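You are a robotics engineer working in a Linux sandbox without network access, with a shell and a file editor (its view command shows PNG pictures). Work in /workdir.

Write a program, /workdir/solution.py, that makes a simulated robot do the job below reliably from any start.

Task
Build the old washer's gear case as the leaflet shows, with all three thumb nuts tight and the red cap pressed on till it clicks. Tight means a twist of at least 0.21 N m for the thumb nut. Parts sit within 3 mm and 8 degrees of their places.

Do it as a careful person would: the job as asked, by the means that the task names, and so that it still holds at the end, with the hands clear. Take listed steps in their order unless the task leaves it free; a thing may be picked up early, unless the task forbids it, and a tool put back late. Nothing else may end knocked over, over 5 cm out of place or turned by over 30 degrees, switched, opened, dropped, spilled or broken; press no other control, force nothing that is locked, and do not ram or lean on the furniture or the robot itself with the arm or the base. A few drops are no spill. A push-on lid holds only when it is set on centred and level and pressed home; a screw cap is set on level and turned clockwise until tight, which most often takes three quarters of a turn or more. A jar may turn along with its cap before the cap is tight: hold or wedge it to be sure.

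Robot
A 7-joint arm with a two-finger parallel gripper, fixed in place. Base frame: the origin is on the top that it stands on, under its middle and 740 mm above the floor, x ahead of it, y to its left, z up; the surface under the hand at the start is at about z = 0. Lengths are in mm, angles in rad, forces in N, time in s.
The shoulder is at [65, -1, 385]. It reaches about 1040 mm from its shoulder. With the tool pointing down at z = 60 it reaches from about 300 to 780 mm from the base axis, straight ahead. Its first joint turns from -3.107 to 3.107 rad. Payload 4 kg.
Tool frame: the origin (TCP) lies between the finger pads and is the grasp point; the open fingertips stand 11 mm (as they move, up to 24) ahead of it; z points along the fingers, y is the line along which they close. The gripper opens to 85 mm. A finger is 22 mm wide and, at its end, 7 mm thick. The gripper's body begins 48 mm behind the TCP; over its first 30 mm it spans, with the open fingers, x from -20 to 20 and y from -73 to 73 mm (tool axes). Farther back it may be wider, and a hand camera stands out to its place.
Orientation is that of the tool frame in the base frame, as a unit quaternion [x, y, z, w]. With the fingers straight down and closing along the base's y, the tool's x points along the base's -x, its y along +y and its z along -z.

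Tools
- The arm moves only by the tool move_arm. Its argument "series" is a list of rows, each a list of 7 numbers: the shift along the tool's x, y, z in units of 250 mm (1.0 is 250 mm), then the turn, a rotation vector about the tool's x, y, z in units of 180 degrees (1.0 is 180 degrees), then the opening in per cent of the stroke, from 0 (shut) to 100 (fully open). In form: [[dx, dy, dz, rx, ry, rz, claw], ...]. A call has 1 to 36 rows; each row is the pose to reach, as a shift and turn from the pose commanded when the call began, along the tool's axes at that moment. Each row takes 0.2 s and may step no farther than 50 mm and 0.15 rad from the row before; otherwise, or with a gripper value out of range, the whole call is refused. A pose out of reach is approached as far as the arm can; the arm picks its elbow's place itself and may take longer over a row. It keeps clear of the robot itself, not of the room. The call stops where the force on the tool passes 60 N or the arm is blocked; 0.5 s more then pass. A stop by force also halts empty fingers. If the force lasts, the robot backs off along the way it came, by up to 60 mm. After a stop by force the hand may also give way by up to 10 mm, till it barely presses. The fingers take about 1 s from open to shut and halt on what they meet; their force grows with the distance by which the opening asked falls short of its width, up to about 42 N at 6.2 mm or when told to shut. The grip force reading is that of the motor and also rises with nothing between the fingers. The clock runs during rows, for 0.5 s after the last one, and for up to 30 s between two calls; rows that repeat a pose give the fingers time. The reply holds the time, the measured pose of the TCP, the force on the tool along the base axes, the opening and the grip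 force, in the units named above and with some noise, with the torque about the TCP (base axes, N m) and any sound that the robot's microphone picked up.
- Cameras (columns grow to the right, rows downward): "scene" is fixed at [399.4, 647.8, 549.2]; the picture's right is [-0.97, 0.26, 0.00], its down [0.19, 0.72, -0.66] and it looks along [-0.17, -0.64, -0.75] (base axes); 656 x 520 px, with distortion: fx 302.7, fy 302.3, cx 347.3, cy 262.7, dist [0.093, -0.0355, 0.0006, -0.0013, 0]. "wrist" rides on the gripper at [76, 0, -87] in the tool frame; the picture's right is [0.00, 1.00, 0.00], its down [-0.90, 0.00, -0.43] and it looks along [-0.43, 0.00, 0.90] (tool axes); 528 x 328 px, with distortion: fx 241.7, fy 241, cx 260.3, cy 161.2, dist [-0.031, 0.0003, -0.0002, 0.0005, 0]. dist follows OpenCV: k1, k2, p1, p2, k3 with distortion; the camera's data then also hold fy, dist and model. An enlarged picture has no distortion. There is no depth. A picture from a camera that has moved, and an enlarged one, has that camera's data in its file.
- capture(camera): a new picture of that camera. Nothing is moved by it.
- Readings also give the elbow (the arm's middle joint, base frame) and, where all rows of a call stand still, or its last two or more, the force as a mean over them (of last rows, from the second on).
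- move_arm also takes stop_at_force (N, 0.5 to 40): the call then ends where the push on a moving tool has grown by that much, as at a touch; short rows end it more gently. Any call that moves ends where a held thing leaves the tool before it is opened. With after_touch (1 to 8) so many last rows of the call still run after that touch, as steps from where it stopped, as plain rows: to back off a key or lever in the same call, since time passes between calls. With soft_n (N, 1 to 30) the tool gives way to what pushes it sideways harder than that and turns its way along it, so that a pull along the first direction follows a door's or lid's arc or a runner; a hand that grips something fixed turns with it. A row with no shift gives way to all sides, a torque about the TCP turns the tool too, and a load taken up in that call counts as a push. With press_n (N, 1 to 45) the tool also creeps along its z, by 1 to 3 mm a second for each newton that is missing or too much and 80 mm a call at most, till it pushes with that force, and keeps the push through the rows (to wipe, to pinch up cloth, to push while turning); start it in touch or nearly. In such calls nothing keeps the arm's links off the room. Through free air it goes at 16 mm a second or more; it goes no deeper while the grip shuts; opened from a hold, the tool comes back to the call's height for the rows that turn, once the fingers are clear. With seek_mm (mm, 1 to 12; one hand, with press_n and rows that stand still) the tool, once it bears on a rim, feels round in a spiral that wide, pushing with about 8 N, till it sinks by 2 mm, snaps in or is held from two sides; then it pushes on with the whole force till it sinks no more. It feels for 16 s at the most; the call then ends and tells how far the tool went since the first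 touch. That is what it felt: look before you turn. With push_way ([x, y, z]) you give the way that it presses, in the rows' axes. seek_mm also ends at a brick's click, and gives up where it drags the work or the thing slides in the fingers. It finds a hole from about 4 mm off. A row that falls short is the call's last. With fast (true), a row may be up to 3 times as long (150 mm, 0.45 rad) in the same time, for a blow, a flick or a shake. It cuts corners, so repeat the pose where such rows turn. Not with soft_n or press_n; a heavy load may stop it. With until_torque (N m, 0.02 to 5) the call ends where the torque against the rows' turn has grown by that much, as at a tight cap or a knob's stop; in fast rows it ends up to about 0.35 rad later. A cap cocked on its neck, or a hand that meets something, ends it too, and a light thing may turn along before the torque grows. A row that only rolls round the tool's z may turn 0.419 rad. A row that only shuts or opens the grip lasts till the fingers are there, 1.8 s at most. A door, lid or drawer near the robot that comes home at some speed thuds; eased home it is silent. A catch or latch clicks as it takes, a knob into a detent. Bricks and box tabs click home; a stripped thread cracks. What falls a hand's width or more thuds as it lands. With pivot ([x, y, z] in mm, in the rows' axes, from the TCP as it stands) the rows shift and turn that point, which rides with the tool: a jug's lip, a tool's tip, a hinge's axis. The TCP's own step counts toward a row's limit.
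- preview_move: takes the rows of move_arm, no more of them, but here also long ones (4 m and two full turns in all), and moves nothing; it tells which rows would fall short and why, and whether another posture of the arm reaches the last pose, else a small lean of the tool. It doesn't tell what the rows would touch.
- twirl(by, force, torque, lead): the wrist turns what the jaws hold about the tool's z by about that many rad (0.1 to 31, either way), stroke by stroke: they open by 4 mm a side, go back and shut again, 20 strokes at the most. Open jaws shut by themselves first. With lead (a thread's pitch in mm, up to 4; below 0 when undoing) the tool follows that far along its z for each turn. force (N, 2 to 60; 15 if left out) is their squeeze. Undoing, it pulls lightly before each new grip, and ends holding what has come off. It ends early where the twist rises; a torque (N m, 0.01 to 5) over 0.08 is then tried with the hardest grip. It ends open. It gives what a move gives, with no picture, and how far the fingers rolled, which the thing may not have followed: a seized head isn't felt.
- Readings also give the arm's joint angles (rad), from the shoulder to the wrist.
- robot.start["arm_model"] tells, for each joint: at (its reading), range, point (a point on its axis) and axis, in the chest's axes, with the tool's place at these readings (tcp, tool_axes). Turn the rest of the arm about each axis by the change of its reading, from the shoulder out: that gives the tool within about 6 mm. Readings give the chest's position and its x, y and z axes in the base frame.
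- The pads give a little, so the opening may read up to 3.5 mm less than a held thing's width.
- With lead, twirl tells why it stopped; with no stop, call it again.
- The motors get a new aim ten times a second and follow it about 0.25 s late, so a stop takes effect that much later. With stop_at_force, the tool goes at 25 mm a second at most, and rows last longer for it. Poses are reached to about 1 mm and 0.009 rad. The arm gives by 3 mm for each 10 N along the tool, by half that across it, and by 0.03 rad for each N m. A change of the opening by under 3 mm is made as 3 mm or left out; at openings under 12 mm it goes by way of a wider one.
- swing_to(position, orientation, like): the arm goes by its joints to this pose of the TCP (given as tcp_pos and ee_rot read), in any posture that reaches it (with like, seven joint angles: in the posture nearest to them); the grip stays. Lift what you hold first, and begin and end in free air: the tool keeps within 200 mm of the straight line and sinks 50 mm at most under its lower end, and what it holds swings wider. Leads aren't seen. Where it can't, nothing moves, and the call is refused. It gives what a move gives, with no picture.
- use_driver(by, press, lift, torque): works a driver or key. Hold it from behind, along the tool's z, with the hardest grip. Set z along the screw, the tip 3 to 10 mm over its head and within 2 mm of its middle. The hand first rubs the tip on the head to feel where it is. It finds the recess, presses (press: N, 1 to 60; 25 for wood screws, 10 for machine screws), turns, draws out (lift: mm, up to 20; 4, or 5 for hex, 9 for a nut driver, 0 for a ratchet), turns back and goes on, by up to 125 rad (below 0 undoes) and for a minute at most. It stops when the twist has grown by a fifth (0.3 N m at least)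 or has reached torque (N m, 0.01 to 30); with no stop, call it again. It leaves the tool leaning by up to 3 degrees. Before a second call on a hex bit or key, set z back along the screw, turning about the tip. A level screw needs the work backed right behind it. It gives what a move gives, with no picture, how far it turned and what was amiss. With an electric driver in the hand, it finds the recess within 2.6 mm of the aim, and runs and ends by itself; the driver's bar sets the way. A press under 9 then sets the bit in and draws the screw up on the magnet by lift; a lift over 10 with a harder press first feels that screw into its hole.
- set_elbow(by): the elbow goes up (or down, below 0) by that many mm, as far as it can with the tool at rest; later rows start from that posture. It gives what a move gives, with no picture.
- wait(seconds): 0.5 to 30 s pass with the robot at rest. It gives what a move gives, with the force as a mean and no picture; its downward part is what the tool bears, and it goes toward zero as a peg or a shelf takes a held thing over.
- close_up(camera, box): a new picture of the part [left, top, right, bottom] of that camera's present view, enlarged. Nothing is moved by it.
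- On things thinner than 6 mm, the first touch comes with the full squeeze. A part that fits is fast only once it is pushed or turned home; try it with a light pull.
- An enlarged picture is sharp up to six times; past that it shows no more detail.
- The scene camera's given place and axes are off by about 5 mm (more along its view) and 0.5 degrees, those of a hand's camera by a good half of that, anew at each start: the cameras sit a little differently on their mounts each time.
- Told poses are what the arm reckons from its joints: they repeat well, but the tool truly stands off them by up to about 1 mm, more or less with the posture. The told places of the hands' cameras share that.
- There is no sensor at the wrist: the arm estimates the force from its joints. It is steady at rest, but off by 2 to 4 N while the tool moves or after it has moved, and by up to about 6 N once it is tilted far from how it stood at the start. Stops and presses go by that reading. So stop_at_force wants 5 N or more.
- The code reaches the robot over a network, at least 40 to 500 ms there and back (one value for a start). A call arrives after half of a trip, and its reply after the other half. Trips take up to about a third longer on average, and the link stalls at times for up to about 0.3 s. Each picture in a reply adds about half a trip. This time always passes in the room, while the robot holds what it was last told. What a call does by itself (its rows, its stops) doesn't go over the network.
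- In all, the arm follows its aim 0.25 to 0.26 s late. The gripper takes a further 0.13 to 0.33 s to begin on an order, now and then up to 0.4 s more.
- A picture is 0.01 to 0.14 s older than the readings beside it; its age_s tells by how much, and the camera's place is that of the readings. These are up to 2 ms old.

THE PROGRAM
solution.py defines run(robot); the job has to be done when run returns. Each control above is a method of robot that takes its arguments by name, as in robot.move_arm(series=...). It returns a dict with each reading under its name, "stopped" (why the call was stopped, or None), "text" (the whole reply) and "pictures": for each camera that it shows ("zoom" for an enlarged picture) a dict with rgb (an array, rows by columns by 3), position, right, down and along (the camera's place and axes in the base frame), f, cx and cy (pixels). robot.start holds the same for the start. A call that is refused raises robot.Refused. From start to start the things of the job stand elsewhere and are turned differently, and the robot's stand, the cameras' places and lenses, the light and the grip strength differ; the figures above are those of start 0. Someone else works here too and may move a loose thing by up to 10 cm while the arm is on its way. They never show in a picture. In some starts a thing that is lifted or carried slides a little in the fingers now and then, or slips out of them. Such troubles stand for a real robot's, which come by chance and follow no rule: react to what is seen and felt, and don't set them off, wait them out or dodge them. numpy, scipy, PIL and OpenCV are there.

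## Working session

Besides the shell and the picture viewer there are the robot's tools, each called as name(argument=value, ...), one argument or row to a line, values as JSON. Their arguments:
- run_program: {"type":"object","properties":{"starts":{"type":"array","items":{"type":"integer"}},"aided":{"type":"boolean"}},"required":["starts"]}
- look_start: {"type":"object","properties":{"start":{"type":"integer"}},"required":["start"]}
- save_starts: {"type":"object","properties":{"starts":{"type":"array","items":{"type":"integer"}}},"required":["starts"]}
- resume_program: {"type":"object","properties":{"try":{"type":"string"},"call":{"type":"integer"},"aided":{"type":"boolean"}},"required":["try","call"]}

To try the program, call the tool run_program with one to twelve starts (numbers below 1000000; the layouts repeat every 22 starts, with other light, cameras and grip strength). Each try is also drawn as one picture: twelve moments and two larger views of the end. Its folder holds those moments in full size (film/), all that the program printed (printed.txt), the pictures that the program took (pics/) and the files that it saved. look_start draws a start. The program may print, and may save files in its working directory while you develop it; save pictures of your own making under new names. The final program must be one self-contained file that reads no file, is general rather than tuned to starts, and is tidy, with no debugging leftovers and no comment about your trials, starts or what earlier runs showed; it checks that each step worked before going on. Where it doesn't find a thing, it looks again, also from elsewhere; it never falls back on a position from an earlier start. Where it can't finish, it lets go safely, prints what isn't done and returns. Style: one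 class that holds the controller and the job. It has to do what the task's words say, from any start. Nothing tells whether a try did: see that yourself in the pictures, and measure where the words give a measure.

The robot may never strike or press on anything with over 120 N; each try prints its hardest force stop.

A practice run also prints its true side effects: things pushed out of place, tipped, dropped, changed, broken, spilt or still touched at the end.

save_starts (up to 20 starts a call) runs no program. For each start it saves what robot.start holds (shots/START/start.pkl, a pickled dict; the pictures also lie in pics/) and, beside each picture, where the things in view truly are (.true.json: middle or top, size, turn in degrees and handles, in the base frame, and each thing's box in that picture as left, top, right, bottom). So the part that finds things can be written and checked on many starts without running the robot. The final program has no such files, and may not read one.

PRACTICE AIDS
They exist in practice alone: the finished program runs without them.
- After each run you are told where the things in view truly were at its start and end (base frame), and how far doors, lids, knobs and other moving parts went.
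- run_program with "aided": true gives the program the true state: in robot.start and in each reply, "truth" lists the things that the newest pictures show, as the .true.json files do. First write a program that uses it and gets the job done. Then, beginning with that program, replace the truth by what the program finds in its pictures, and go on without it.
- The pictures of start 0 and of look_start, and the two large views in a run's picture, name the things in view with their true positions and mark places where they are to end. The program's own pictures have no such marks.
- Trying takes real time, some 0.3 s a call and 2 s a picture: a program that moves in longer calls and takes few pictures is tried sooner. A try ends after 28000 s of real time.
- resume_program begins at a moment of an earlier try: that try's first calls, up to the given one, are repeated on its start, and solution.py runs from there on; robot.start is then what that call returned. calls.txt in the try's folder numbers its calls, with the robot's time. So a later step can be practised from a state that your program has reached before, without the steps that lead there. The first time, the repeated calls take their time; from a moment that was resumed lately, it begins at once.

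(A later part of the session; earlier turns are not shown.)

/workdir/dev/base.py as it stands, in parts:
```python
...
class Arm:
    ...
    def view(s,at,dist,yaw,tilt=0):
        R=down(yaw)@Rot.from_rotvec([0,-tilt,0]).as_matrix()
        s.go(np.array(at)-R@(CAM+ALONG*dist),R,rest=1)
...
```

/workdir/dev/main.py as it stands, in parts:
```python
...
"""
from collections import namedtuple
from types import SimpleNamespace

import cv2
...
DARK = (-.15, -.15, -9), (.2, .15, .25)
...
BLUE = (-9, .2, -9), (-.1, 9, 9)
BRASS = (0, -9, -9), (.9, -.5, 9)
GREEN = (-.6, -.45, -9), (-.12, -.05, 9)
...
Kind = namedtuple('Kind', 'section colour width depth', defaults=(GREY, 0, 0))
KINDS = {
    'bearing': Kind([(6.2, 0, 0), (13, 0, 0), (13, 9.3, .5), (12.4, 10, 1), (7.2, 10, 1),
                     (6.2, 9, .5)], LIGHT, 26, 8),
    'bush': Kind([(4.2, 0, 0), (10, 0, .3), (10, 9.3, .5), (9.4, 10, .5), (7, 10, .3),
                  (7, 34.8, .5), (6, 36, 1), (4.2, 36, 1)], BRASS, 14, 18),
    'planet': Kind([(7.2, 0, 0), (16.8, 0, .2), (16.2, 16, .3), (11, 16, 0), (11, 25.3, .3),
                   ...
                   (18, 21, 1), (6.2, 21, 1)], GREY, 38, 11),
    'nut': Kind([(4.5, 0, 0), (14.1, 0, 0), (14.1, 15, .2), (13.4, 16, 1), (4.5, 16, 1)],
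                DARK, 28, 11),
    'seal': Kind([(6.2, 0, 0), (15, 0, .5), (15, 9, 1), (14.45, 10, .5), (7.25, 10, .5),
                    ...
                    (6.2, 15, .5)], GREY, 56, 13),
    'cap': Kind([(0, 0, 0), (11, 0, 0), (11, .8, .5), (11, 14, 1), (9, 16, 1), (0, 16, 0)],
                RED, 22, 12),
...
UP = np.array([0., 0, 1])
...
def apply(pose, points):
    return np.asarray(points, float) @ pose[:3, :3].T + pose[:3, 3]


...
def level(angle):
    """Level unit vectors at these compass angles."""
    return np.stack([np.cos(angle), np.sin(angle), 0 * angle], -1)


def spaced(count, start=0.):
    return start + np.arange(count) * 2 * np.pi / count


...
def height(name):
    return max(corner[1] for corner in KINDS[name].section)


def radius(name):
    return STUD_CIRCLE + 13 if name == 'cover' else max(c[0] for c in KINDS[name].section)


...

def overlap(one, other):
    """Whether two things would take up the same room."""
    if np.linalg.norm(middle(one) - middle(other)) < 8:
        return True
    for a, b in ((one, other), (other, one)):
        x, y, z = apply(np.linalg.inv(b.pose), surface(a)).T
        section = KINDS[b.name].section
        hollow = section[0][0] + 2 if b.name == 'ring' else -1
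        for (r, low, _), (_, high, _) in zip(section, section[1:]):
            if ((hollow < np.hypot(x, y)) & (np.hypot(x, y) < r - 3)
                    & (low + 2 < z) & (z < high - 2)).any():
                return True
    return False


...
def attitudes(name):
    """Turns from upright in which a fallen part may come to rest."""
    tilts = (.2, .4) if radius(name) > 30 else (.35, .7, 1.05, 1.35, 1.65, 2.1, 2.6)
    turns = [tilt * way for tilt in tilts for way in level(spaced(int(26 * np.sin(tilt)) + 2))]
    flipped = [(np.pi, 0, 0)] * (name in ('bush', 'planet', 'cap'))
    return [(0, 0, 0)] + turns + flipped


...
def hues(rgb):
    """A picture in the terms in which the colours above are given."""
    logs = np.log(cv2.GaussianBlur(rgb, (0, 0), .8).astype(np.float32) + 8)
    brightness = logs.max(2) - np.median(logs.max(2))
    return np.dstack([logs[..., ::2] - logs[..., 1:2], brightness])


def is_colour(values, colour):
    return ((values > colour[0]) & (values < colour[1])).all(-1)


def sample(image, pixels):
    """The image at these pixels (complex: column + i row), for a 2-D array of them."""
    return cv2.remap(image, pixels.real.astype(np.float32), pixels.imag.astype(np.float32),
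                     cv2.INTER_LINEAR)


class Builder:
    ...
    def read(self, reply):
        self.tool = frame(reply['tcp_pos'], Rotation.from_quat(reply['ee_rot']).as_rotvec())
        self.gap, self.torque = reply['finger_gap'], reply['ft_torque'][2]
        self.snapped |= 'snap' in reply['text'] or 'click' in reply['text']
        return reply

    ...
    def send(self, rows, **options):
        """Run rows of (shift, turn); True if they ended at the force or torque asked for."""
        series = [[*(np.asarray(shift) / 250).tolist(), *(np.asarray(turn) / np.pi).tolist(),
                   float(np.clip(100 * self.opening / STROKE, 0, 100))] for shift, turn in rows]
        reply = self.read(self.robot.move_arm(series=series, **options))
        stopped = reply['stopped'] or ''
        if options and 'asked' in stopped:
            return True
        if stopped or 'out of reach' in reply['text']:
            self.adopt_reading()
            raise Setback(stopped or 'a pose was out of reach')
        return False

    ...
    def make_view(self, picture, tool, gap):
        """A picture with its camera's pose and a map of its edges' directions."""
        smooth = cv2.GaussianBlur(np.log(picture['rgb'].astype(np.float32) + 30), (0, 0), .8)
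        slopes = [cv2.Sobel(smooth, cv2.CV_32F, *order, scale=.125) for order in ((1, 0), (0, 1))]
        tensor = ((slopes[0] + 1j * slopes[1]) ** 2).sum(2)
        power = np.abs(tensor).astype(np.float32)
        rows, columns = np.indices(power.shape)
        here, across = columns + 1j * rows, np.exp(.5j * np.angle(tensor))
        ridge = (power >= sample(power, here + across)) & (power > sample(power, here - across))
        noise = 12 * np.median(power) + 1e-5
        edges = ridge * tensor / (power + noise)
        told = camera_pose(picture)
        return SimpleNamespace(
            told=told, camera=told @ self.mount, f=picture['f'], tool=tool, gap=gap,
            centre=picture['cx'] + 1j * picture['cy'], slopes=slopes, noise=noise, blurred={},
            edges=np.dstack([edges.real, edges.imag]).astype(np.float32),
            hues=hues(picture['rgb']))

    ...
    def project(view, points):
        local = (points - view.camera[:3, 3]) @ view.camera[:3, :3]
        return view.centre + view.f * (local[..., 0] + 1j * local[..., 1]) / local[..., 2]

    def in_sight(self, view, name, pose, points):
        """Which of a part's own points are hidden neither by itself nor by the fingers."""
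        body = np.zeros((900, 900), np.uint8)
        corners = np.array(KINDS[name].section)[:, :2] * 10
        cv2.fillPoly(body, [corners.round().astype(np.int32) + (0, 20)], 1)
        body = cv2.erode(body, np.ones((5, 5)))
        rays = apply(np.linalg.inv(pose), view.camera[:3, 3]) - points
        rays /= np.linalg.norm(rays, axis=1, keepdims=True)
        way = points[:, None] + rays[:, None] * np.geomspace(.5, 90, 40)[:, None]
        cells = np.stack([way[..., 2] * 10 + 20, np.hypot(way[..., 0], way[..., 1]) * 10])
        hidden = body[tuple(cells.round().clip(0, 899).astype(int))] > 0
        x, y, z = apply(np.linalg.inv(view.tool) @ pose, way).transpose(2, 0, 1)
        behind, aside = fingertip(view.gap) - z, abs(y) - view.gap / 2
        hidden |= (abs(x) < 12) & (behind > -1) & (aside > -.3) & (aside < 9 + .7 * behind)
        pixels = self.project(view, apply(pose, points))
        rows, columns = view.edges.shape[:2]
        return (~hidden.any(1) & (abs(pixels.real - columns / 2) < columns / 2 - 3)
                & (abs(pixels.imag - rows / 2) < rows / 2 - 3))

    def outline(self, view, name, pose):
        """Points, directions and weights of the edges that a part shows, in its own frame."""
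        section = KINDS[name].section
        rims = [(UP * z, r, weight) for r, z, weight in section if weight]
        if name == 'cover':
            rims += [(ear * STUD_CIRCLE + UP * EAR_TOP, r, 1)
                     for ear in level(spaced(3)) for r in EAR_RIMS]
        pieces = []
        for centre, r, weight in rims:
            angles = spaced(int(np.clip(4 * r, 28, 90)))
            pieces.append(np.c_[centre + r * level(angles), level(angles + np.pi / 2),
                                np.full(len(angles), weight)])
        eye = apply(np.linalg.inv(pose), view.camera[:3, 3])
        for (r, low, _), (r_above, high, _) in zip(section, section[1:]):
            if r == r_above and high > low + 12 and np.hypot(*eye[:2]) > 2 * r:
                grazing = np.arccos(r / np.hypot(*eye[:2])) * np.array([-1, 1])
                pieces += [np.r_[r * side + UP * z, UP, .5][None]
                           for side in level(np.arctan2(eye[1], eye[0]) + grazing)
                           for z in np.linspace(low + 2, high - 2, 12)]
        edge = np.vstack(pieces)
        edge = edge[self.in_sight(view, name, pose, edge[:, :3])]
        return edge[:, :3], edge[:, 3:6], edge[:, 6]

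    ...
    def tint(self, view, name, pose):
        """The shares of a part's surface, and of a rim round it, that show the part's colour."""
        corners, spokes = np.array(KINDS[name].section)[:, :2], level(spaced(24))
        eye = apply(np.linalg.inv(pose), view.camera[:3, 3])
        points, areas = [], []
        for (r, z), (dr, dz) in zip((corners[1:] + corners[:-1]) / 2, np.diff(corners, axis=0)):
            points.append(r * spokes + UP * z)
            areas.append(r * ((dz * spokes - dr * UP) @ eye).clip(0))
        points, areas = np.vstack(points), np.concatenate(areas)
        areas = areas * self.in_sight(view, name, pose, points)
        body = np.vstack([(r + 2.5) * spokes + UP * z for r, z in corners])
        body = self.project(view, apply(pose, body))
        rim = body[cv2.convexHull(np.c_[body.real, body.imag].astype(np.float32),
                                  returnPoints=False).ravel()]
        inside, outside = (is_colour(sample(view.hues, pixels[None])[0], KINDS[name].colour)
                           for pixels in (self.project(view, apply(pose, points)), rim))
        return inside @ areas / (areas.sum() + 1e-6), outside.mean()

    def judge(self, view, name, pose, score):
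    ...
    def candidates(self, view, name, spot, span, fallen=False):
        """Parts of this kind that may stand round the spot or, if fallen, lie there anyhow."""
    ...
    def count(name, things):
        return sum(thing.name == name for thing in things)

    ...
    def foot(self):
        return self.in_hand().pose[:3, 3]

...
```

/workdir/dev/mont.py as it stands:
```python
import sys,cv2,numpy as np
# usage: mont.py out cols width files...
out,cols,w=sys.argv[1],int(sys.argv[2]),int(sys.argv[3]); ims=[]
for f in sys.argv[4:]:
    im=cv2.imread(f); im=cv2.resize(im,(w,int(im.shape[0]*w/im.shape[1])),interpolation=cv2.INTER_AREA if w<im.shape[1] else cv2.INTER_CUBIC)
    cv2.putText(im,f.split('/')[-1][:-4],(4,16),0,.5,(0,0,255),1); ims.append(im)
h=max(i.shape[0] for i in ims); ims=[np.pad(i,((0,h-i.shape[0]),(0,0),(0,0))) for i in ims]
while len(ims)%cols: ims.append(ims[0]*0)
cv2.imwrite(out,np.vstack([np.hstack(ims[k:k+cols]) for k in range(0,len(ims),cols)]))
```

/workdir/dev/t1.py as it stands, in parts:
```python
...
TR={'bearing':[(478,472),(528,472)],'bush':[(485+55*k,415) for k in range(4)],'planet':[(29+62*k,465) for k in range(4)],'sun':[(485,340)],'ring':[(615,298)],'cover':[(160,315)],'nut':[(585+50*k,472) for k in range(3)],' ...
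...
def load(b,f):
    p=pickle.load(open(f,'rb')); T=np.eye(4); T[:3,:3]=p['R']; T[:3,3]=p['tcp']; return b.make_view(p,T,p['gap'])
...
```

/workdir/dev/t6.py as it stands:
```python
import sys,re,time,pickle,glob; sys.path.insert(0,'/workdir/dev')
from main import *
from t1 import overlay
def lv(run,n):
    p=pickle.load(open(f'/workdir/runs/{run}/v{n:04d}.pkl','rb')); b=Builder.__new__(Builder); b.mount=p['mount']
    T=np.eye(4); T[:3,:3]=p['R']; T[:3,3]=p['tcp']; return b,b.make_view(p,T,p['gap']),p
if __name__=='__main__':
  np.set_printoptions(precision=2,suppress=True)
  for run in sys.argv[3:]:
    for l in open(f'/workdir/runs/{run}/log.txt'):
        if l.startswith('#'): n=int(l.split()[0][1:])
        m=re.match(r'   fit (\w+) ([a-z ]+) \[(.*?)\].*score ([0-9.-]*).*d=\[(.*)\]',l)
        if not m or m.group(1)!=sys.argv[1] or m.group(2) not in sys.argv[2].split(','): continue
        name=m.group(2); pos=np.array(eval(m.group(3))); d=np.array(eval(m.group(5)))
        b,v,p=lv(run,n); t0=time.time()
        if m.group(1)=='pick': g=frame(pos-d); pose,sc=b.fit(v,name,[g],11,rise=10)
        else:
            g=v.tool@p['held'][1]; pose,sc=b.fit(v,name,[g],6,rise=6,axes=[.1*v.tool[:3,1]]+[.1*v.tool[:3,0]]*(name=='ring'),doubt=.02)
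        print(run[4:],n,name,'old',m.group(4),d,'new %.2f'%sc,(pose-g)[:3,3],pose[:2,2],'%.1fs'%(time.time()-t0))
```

View /tmp/a.png

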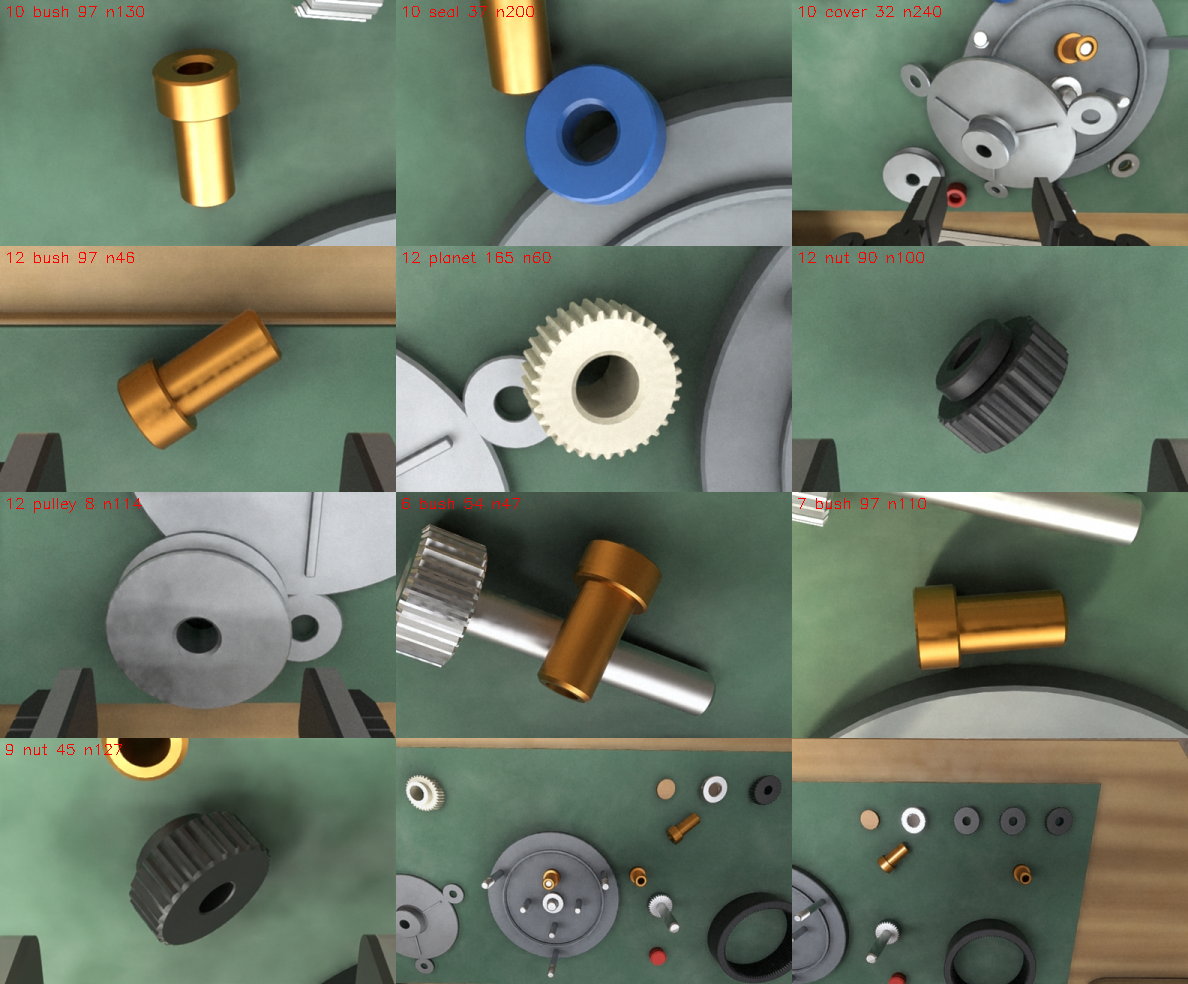

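```bash
cd /workdir && cp dev/main.py dev/main_v3.py && cat > /tmp/a.py <<'E'
import sys; sys.path.insert(0,'/workdir/dev')
from t6 import *
ims=[]
for run,n in (('017_start12',100),('017_start9',127),('017_start12',114),('017_start10',240)):
    b,v,p=lv(run,n); im=p['rgb'][:,:,::-1]
    if n==240: im=im[220:300,120:300]
    im=cv2.resize(im,(792,492),interpolation=cv2.INTER_CUBIC)
    if n in(100,127): im=(255*(im/255.)**.6).astype(np.uint8)
    ims.append(im); print(p['f'],p['position'])
cv2.imwrite('/tmp/a.png',np.vstack([np.hstack(ims[k:k+2]) for k in range(0,len(ims),2)]))
E
python /tmp/a.py; python - <<'E'
import json,glob
f=sorted(glob.glob('/workdir/shots/*/pics/*scene.true.json')+glob.glob('/workdir/shots/*/*/*.true.json'))[0]
t=json.load(open(f)); t=t['things'] if isinstance(t,dict) else t
for x in t: print({k:x[k] for k in x if k in('name','size','centre')})
E
```

```text
1038.3 [153.4 498.8 167.4]
1060.3 [548.4 455.5 166. ]
689.8 [126.8 325.2 166.1]
292.2 [293.9 378.  201.5]
{'name': 'thrust bearing', 'centre': [478.0, 472.0, 20.0], 'size': [26.0, 26.0, 10.0]}
{'name': 'thrust bearing', 'centre': [528.0, 472.0, 20.0], 'size': [26.0, 26.0, 10.0]}
{'name': 'flanged bush', 'centre': [485.0, 415.0, 26.0], 'size': [20.0, 20.0, 36.0]}
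{'name': 'planet gear', 'centre': [215.0, 465.0, 21.0], 'size': [32.0, 32.0, 26.0]}
{'name': 'flanged bush', 'centre': [540.0, 415.0, 26.0], 'size': [20.0, 20.0, 36.0]}
{'name': 'planet gear', 'centre': [153.0, 465.0, 21.0], 'size': [32.0, 32.0, 26.0]}
{'name': 'flanged bush', 'centre': [595.0, 415.0, 26.0], 'size': [20.0, 20.0, 36.0]}
{'name': 'planet gear', 'centre': [91.0, 465.0, 21.0], 'size': [32.0, 32.0, 26.0]}
{'name': 'flanged bush', 'centre': [650.0, 415.0, 26.0], 'size': [20.0, 20.0, 36.0]}
{'name': 'planet gear', 'centre': [29.0, 465.0, 21.0], 'size': [32.0, 32.0, 26.0]}
{'name': 'sun gear shaft', 'centre': [485.0, 340.0, 51.0], 'size': [29.0, 29.0, 85.0]}
{'name': 'ring gear', 'centre': [615.0, 298.0, 27.0], 'size': [116.0, 116.0, 38.0]}
{'name': 'gear case cover', 'centre': [160.0, 303.0, 19.0], 'size': [149.0, 144.0, 21.0]}
{'name': 'shaft seal', 'centre': [25.0, 270.0, 20.0], 'size': [30.0, 30.0, 10.0]}
{'name': 'belt pulley', 'centre': [28.0, 345.0, 16.0], 'size': [56.0, 56.0, 16.0]}
{'name': 'thumb nut', 'centre': [585.0, 472.0, 16.0], 'size': [28.0, 28.0, 16.0]}
```

View /tmp/a.png

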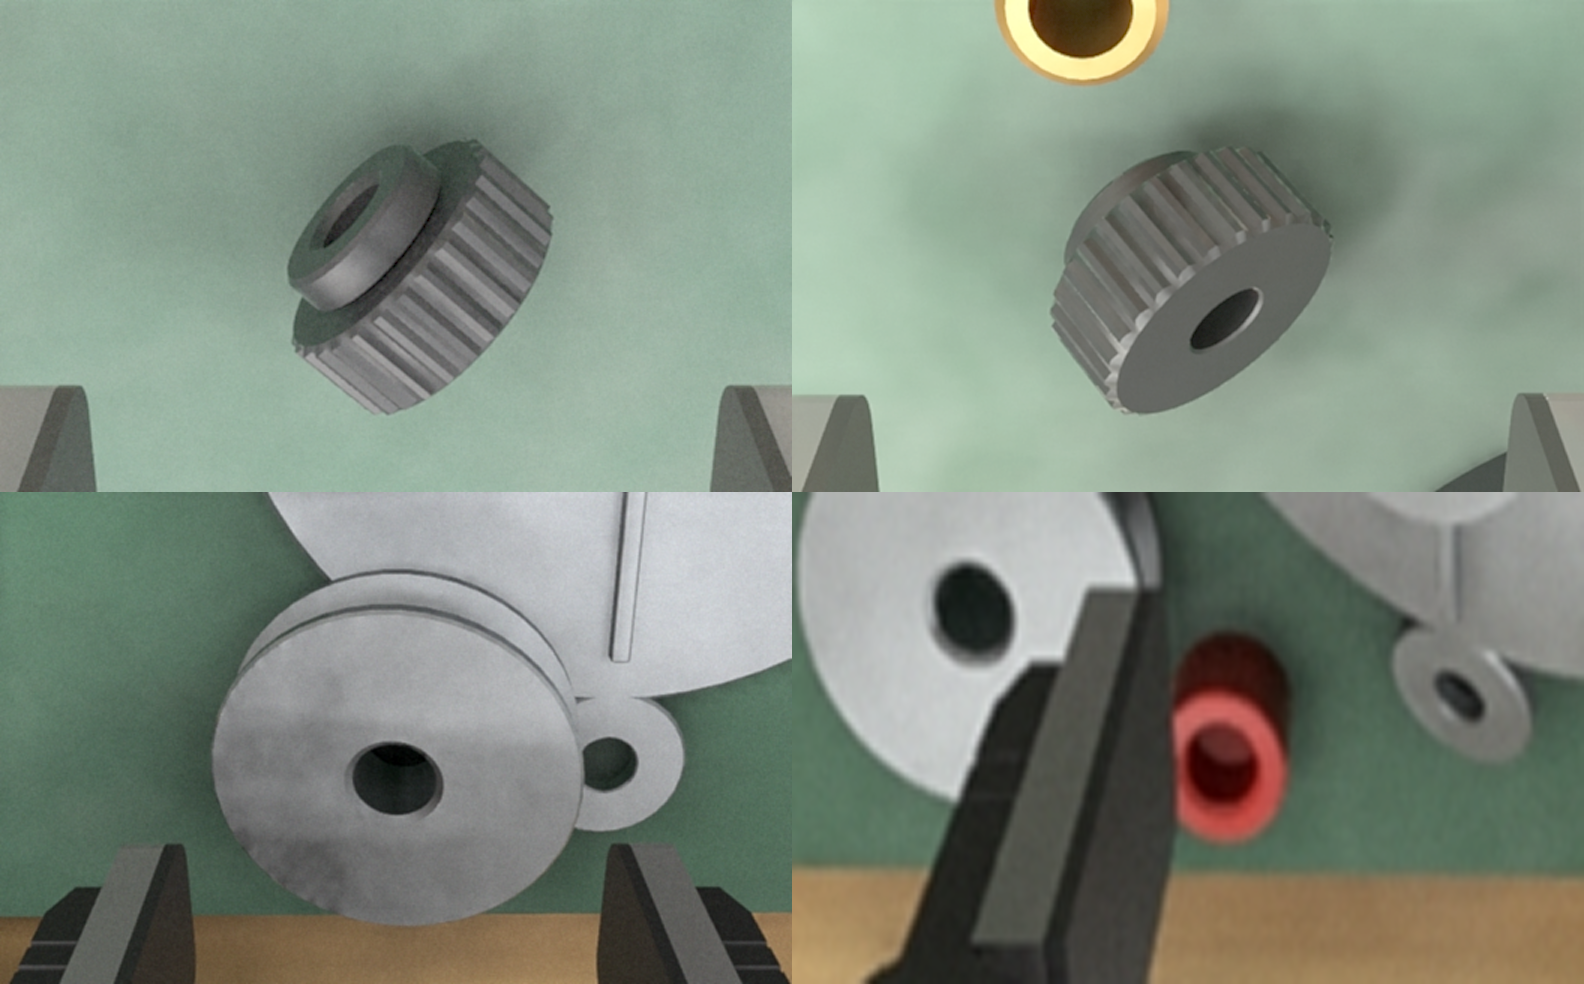

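```bash
cd /workdir && grep -h -E "out of reach|blocked" runs/017_start{6,7,9,10,12}/log.txt | grep "^#" | sed -E 's/ ?\|? ?joints allow a turn[^]]*\]//; s/mean force: \[[^]]*\]//; s/ T=\[[^]]*\]//; s/move_arm//; s/F=\[[^]]*\]//; s/gap=.*j7=/j7=/' | cut -c1-330 | head -40; python - <<'E'
import pickle,numpy as np
np.set_printoptions(precision=3,suppress=True)
s=pickle.load(open('/workdir/runs/017_start6/start.pk','rb')); print(s['arm_model'])
E
```

```text
#67 t=138 r=8 [22] travel<_drops  p=[248.8, 271.7, 128.4]  j7=1.78 the upper arm leant on something, up to 30 N | stops so far: 1 | stopped in row 22: the arm was blocked (upper arm on something outside); the commanded pose is now the measured one
#74 t=156 r=9 [21] travel<_drops  p=[300.3, 312.5, 128.0]  j7=1.15 out of reach, approached as far as the arm can: row 19 (row 19: joint 4 at its end (1 is at the shoulder); short by 1.0 mm and 0.122 rad) | stops so far: 1
#86 t=187 r=7 [19] travel<_drops  p=[90.5, 400.9, 126.5]  j7=0.94 out of reach, approached as far as the arm can: row 16 (row 16: joint 4 at its end (1 is at the shoulder); short by 1.0 mm and 0.157 rad) | stops so far: 1
#92 t=201 r=6 [22] travel<_drops  p=[352.7, 432.6, 137.3]  j7=3.06 out of reach, approached as far as the arm can: row 12 (row 12: joint 7 at its end (1 is at the shoulder); short by 31.0 mm and 0.035 rad) | stops so far: 1
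#93 t=202 r=2 [12] travel<locate  p=[353.9, 432.5, 137.7]  j7=3.06 out of reach, approached as far as the arm can: row 2 (row 2: joint 7 at its end (1 is at the shoulder); short by 28.0 mm and 0.052 rad) | stops so far: 1
#99 t=216 r=5 [8] travel<_drops  p=[126.4, 255.1, 86.6]  j7=1.56 out of reach, approached as far as the arm can: row 7 (row 7: joint 4 at its end (1 is at the shoulder); short by 7.0 mm and 0.017 rad) | stops so far: 1
#100 t=219 r=5 [19] travel<locate  p=[467.4, 284.6, 98.7]  j7=3.06 out of reach, approached as far as the arm can: row 13 (row 13: joint 7 at its end (1 is at the shoulder); short by 5.0 mm and 0.0 rad) | stops so far: 1
#102 t=221 r=2 [3] travel<set_down  p=[467.7, 283.8, 98.7]  j7=3.06 out of reach, approached as far as the arm can: row 2 (row 2: joint 7 at its end (1 is at the shoulder); short by 27.0 mm and 0.052 rad) | stops so far: 1
#104 t=223 r=2 [3] travel<set_down  p=[467.5, 282.7, 98.5]  j7=3.06 out of reach, approached as far as the arm can: row 2 (row 2: joint 7 at its end (1 is at the shoulder); short by 26.0 mm and 0.052 rad) | stops so far: 1
#106 t=225 r=2 [3] travel<set_down  p=[468.0, 281.5, 98.2]  j7=3.06 out of reach, approached as far as the arm can: row 2 (row 2: joint 7 at its end (1 is at the shoulder); short by 25.0 mm and 0.052 rad) | stops so far: 1
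#130 t=240 r=8 [22] travel<_drops  p=[250.0, 260.1, 125.9]  j7=1.34 out of reach, approached as far as the arm can: row 19 (row 19: joint 4 at its end (1 is at the shoulder); short by 0.0 mm and 0.122 rad)
#136 t=257 r=8 [22] travel<_drops  p=[440.5, 260.6, 132.0]  j7=2.26 the forearm leant on something, up to 35 N | stops so far: 1 | stopped in row 22: the arm was blocked; the commanded pose is now the measured one
#142 t=274 r=7 [18] travel<_drops  p=[560.2, 369.5, 128.4]  j7=2.10 out of reach, approached as far as the arm can: row 17 (row 17: joint 4 at its end (1 is at the shoulder); short by 1.0 mm and 0.052 rad) | stops so far: 1
#149 t=295 r=9 [22] travel<_drops  p=[318.5, 307.5, 126.3]  j7=0.47 out of reach, approached as far as the arm can: row 20 (row 20: joint 4 at its end (1 is at the shoulder); short by 0.0 mm and 0.07 rad) | stops so far: 1
#155 t=310 r=6 [22] travel<_drops  p=[437.2, 419.5, 135.2]  j7=3.05 out of reach, approached as far as the arm can: row 14 (row 14: joint 7 at its end (1 is at the shoulder); short by 4.0 mm and 0.0 rad) | stops so far: 1
#156 t=312 r=1 [9] travel<locate  p=[437.3, 419.8, 136.7]  j7=3.06 out of reach, approached as far as the arm can: row 2 (row 2: joint 7 at its end (1 is at the shoulder); short by 29.0 mm and 0.035 rad) | heard: thud | stops so far: 1
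#162 t=326 r=6 [13] travel<_drops  p=[126.6, 253.5, 85.7]  j7=2.62 out of reach, approached as far as the arm can: row 12 (row 12: the arm would meet the robot's body; short by 5.0 mm and 0.035 rad) | stops so far: 1
#48 t=92 r=2 [13] travel<_drops  p=[451.5, 620.5, 120.2]  j7=0.56 out of reach, approached as far as the arm can: row 9 (row 9: joint 4 at its end (1 is at the shoulder); short by 8.0 mm and 0.0 rad)
#89 t=166 r=3 [9] travel<_drops  p=[559.5, 369.9, 127.9]  j7=2.09 out of reach, approached as far as the arm can: row 7 (row 7: joint 4 at its end (1 is at the shoulder); short by 1.0 mm and 0.105 rad)
#112 t=212 r=3 [12] travel<_drops  p=[689.6, 382.1, 104.3]  j7=0.22 out of reach, approached as far as the arm can: row 1 (row 1: joint 4 at its end (1 is at the shoulder); short by 10.0 mm and 0.017 rad)
#133 t=253 r=5 [13] travel<_drops  p=[125.1, 254.6, 84.7]  j7=0.61 out of reach, approached as far as the arm can: row 12 (row 12: the arm would meet the robot's body; short by 7.0 mm and 0.052 rad)
#207 t=426 r=2 [11] travel<_drops  p=[689.4, 379.6, 105.4]  j7=1.21 out of reach, approached as far as the arm can: row 1 (row 1: joint 4 at its end (1 is at the shoulder); short by 11.0 mm and 0.0 rad)
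#226 t=473 r=7 [14] travel<_drops  p=[296.2, 360.3, 121.8]  j7=3.06 out of reach, approached as far as the arm can: row 12 (row 12: joint 7 at its end (1 is at the shoulder); short by 14.0 mm and 0.017 rad)
#242 t=500 r=2 [13] travel<locate  p=[459.6, 299.5, 99.5]  j7=3.06 out of reach, approached as far as the arm can: row 7 (row 7: joint 7 at its end (1 is at the shoulder); short by 11.0 mm and 0.017 rad)
#32 t=67 r=3 [22] travel<_drops  p=[309.2, 691.9, 104.1]  j7=0.35 out of reach, approached as far as the arm can: row 10 (row 10: joint 4 at its end (1 is at the shoulder); short by 20.0 mm and 0.0 rad)
#61 t=122 r=2 [11] travel<locate  p=[456.8, 277.2, 99.7]  j7=3.06 out of reach, approached as far as the arm can: row 9 (row 9: joint 7 at its end (1 is at the shoulder); short by 10.0 mm and 0.0 rad)
#62 t=124 r=1 [9] travel<locate  p=[461.6, 312.4, 118.1]  j7=3.07 out of reach, approached as far as the arm can: row 3 (row 3: joint 7 at its end (1 is at the shoulder); short by 21.0 mm and 0.017 rad)
#63 t=125 r=1 [9] travel<locate  p=[461.7, 314.2, 117.5]  j7=3.07 out of reach, approached as far as the arm can: row 2 (row 2: joint 7 at its end (1 is at the shoulder); short by 27.0 mm and 0.0 rad)
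#85 t=170 r=2 [11] travel<_drops  p=[690.1, 380.2, 106.7]  j7=1.90 out of reach, approached as far as the arm can: row 1 (row 1: joint 4 at its end (1 is at the shoulder); short by 10.0 mm and 0.017 rad)
{'at': [1.22452, 0.34784, -0.0658, 1.62351, 0.02374, 1.16955, 1.84499], 'range': [[-3.05433, 3.05433], [-2.19911, 2.19911], [-3.05433, 3.05433], [0.03491, 2.53073], [-3.05433, 3.05433], [-2.04204, 2.04204], [-3.05433, 3.05433]], 'point': [[60.0, 0.0, -128.3], [65.1, -1.8, 0.0], [95.4, 63.5, 197.8], [113.6, 132.7, 395.7], [159.6, 319.3, 314.8], [185.9, 413.3, 273.5], [185.7, 413.6, 106.1]], 'axis': [[0.0, 0.0, 1.0], [-0.9407, 0.3393, 0.0], [-0.1157, -0.3207, -0.9401], [-0.9596, 0.2804, 0.0224], [-0.2499, -0.8866, 0.3892], [-0.9624, 0.2715, 0.0005], [0.0001, -0.0017, 1.0]], 'slides': [False, False, False, False, False, False, False], 'tcp': [185.7, 413.8, -36.0], 'tool_axes': [[-1.0, 0.0008, 0.0001], [0.0008, 1.0, 0.0017], [-0.0001, 0.0017, -1.0]]}
```

```bash
cd /workdir && ls shots | tr '\n' ' '; python dev/mont.py /tmp/a.png 3 520 $(ls shots/{0,1,2,3,4,6}/pics/*scene.png)
```

```text
0 1 10 12 14 15 16 17 18 19 2 3 4 6 7 8 9 
```

View /tmp/a.png

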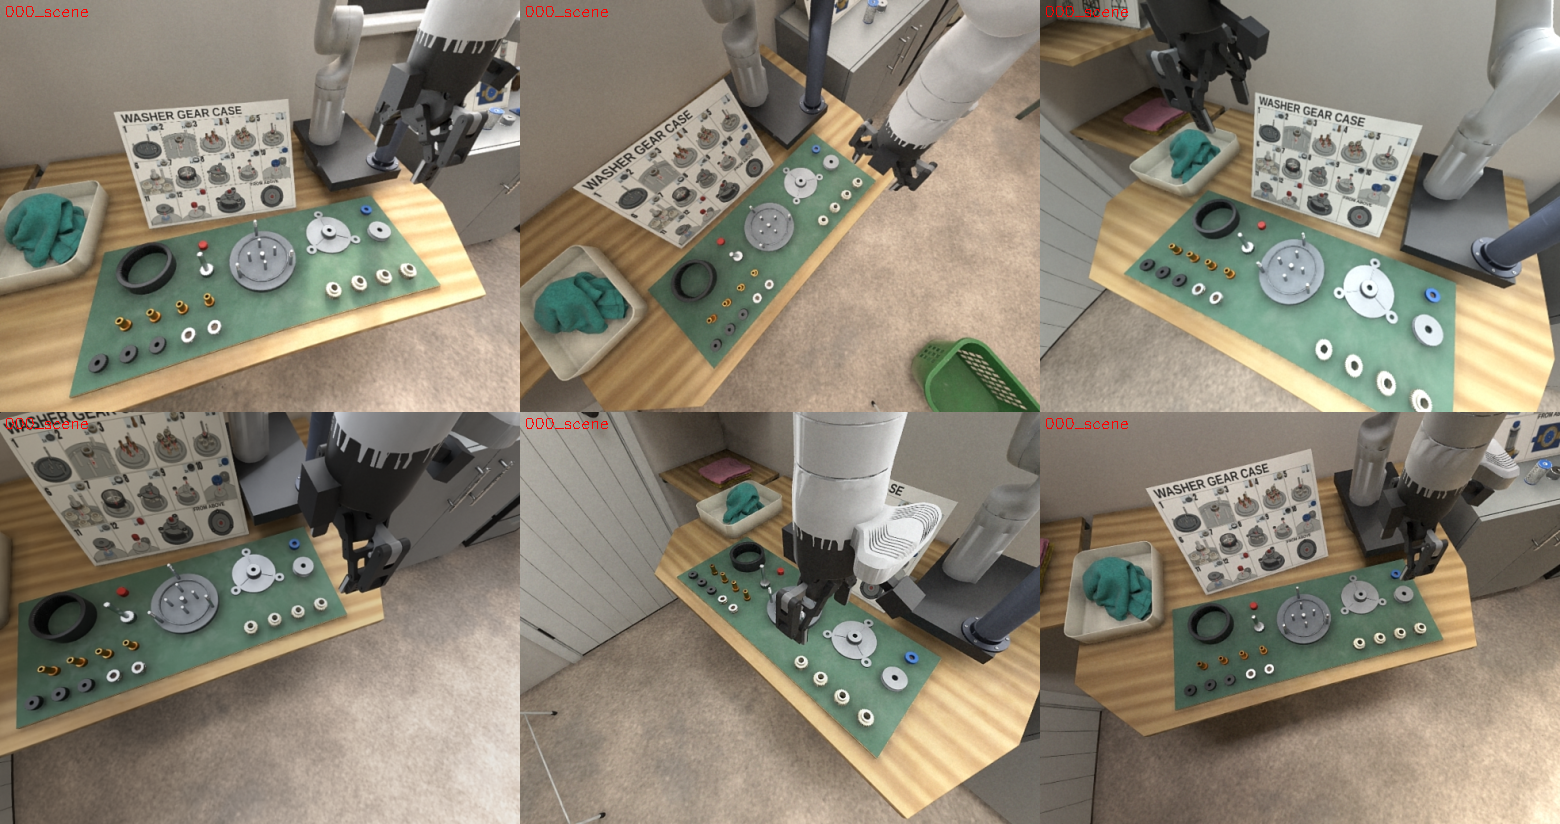

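```bash
cd /workdir && cat > /tmp/p.py <<'E'
import re
f='/workdir/dev/main.py'; s=open(f).read()
def rep(a,b,n=1):
    global s
    assert s.count(a)==n,(s.count(a),a); s=s.replace(a,b)
rep("BRASS = (0, -9, -9), (.9, -.5, 9)","BRASS = (0, -9, -9), (.9, -.4, 9)")
rep("""    'nut': Kind([(4.5, 0, 0), (14.1, 0, 0), (14.1, 15, .2), (13.4, 16, 1), (4.5, 16, 1)],
                DARK, 28, 11),""","""    'nut': Kind([(4.5, 0, 0), (9, 0, 0), (9, 5, 0), (14.1, 5, 0), (14.1, 15, .2), (13.4, 16, 1),
                 (4.5, 16, 1)], DARK, 28, 11),""")
rep("'cap': Kind([(0, 0, 0), (11, 0, 0),","'cap': Kind([(6.8, 0, 0), (11, 0, 0),")
rep('''    tilts = (.2, .4) if radius(name) > 30 else (.35, .7, 1.05, 1.35, 1.65, 2.1, 2.6)
    turns = [tilt * way for tilt in tilts for way in level(spaced(int(26 * np.sin(tilt)) + 2))]
    flipped = [(np.pi, 0, 0)] * (name in ('bush', 'planet', 'cap'))
    return [(0, 0, 0)] + turns + flipped
''','''    if radius(name) > 30:
        tilts = .15, .3, .45, .6
    else:
        tilts = .3, .55, .8, 1.05, 1.3, 1.55
        tilts += {'bush': (1.7, 2, 2.4, 2.8, np.pi), 'sun': (1.7,)}.get(name, ())
        tilts += (1.8, 2.1, 2.35, 2.6, 2.85, np.pi) * (name in ('planet', 'nut', 'cap'))
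    density = max(26, .8 * height(name))
    return [0 * UP] + [tilt * way for tilt in tilts
                       for way in level(spaced(int(density * np.sin(tilt)) + 1))]
''')
rep('''            hues=hues(picture['rgb']))''','''            hues=hues(picture['rgb']), glare=(picture['rgb'].max(2) > 235).astype(np.float32))''')
rep('''        section = KINDS[name].section
        rims = [(UP * z, r, weight) for r, z, weight in section if weight]
''','''        section, lying = KINDS[name].section, pose[2, 2] < .8
        rims = [(UP * z, r, max(weight, .7 * lying)) for r, z, weight in section
                if r and (weight or lying)]
''')
rep('''            if r == r_above and high > low + 12 and np.hypot(*eye[:2]) > 2 * r:
                grazing = np.arccos(r / np.hypot(*eye[:2])) * np.array([-1, 1])
                pieces += [np.r_[r * side + UP * z, UP, .5][None]
                           for side in level(np.arctan2(eye[1], eye[0]) + grazing)
                           for z in np.linspace(low + 2, high - 2, 12)]
''','''            if (r == r_above and high > low + (4 if lying else 12)
                    and np.hypot(*eye[:2]) > 2 * r):
                grazing = np.arccos(r / np.hypot(*eye[:2])) * np.array([-1, 1])
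                steps = np.arange(low + 1, high - .9) if lying else np.linspace(low + 2, high - 2, 12)
                pieces += [np.r_[r * side + UP * z, UP, 1 if lying else .5][None]
                           for side in level(np.arctan2(eye[1], eye[0]) + grazing) for z in steps]
''')
rep('''        inside, outside = (is_colour(sample(view.hues, pixels[None])[0], KINDS[name].colour)
                           for pixels in (self.project(view, apply(pose, points)), rim))
        return inside @ areas / (areas.sum() + 1e-6), outside.mean()
''','''        pixels = self.project(view, apply(pose, points))[None]
        inside, outside = (is_colour(sample(view.hues, some)[0], KINDS[name].colour)
                           for some in (pixels, rim[None]))
        areas = areas * (inside | (sample(view.glare, pixels)[0] < .3))
        return inside @ areas / (areas.sum() + 1e-6), outside.mean()
''')
rep('''        body = np.zeros((900, 900), np.uint8)
        corners = np.array(KINDS[name].section)[:, :2] * 10
        cv2.fillPoly(body, [corners.round().astype(np.int32) + (0, 20)], 1)
        body = cv2.erode(body, np.ones((5, 5)))
''','')
rep("hidden = body[tuple(","hidden = core(name)[tuple(")
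rep('''def overlap(one, other):''','''@cache
def core(name):
    """The inside of a part's half section, in cells of 0.1 mm from 2 mm under its foot."""
    corners = (np.array(KINDS[name].section)[:, :2] * 10).round().astype(np.int32)
    body = cv2.fillPoly(np.zeros((900, 900), np.uint8), [corners + (0, 20)], 1)
    return cv2.erode(body, np.ones((5, 5)))


def overlap(one, other):''')
rep("from collections import namedtuple\n","from collections import namedtuple\nfrom functools import cache\n")
open(f,'w').write(s)
E
python /tmp/p.py && cat > dev/t11.py <<'E'
# upright stock test on stored surveys
import sys; sys.path.insert(0,'/workdir/dev')
from t6 import *
from t1 import TR
good={n:[] for n in TR if n!='base'}; bad={n:[] for n in good}; t0=time.time()
for run in [r.split('/')[-1] for r in sorted(glob.glob('/workdir/runs/01[567]_start*'))]:
    if run[:3]=='016' or run in('017_start0','017_start1','017_start2','017_start6'): continue
    vs=sorted(int(f[-8:-4]) for f in glob.glob(f'/workdir/runs/{run}/v*.pkl'))
    mount=lv(run,vs[9])[2]['mount']; seen={n:{} for n in good}
    for n_ in vs[:3]:
        b,v,p=lv(run,n_); v.camera=v.told@mount; spot=np.r_[p['tcp'][0],p['tcp'][1]-20,7.5]
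        for n in good:
            for t in b.candidates(v,n,spot,175):
                ds=[np.linalg.norm(t.pose[:2,3]-q) for q in TR[n]]; d=min(ds)
                if d<7: seen[n][np.argmin(ds)]=max(seen[n].get(np.argmin(ds),0),t.likeness)
                elif d>radius(n)+8 and not any(np.linalg.norm(t.pose[:2,3]-q)<radius(m)+10 for m in TR for q in TR[m]): bad[n].append((round(float(t.likeness),2),run,*t.pose[:2,3].round().astype(int).tolist()))
    for n in good: good[n]+=[(round(float(seen[n].get(k,0)),2),run[4:],k) for k in range(len(TR[n]))]
print(time.time()-t0)
for n in good: print(n,sorted(good[n])[:3],'med',np.median([g[0] for g in good[n]]),'\n     BAD',sorted(bad[n])[::-1][:3])
E
python dev/t11.py
```

```text
37.335917949676514
bearing [(0.61, 'start9', 1), (0.62, 'start10', 1), (0.64, 'start10', 0)] med 0.695 
     BAD [(0.16, '015_start3', 789, 220), (0.14, '015_start6', 767, 219), (0.12, '017_start9', 764, 224)]
bush [(0.47, 'start12', 2), (0.48, 'start2', 2), (0.49, 'start12', 1)] med 0.67 
     BAD [(0.06, '017_start7', 769, 289), (0.05, '017_start7', 745, 273)]
planet [(0.38, 'start9', 1), (0.39, 'start9', 2), (0.42, 'start9', 0)] med 0.505 
     BAD [(0.18, '015_start1', 781, 231), (0.13, '015_start3', 781, 230), (0.12, '015_start6', 793, 239)]
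sun [(0.53, 'start8', 0), (0.54, 'start2', 0), (0.55, 'start6', 0)] med 0.57 
     BAD [(0.07, '017_start8', 186, 461), (0.07, '015_start3', 506, 353), (0.07, '015_start0', 433, 398)]
ring [(0.57, 'start12', 0), (0.57, 'start7', 0), (0.61, 'start4', 0)] med 0.65 
     BAD []
cover [(0.47, 'start12', 0), (0.48, 'start2', 0), (0.49, 'start0', 0)] med 0.5 
     BAD []
nut [(0.6, 'start0', 2), (0.6, 'start7', 2), (0.64, 'start10', 2)] med 0.8 
     BAD []
seal [(0.76, 'start0', 0), (0.76, 'start12', 0), (0.77, 'start10', 0)] med 0.8 
     BAD []
pulley [(0.77, 'start10', 0), (0.78, 'start3', 0), (0.78, 'start8', 0)] med 0.79 
     BAD [(0.14, '017_start8', 773, 248), (0.12, '015_start1', 775, 247), (0.11, '015_start2', 775, 249)]
cap [(0.68, 'start0', 0), (0.69, 'start12', 0), (0.69, 'start8', 0)] med 0.71 
     BAD []
```

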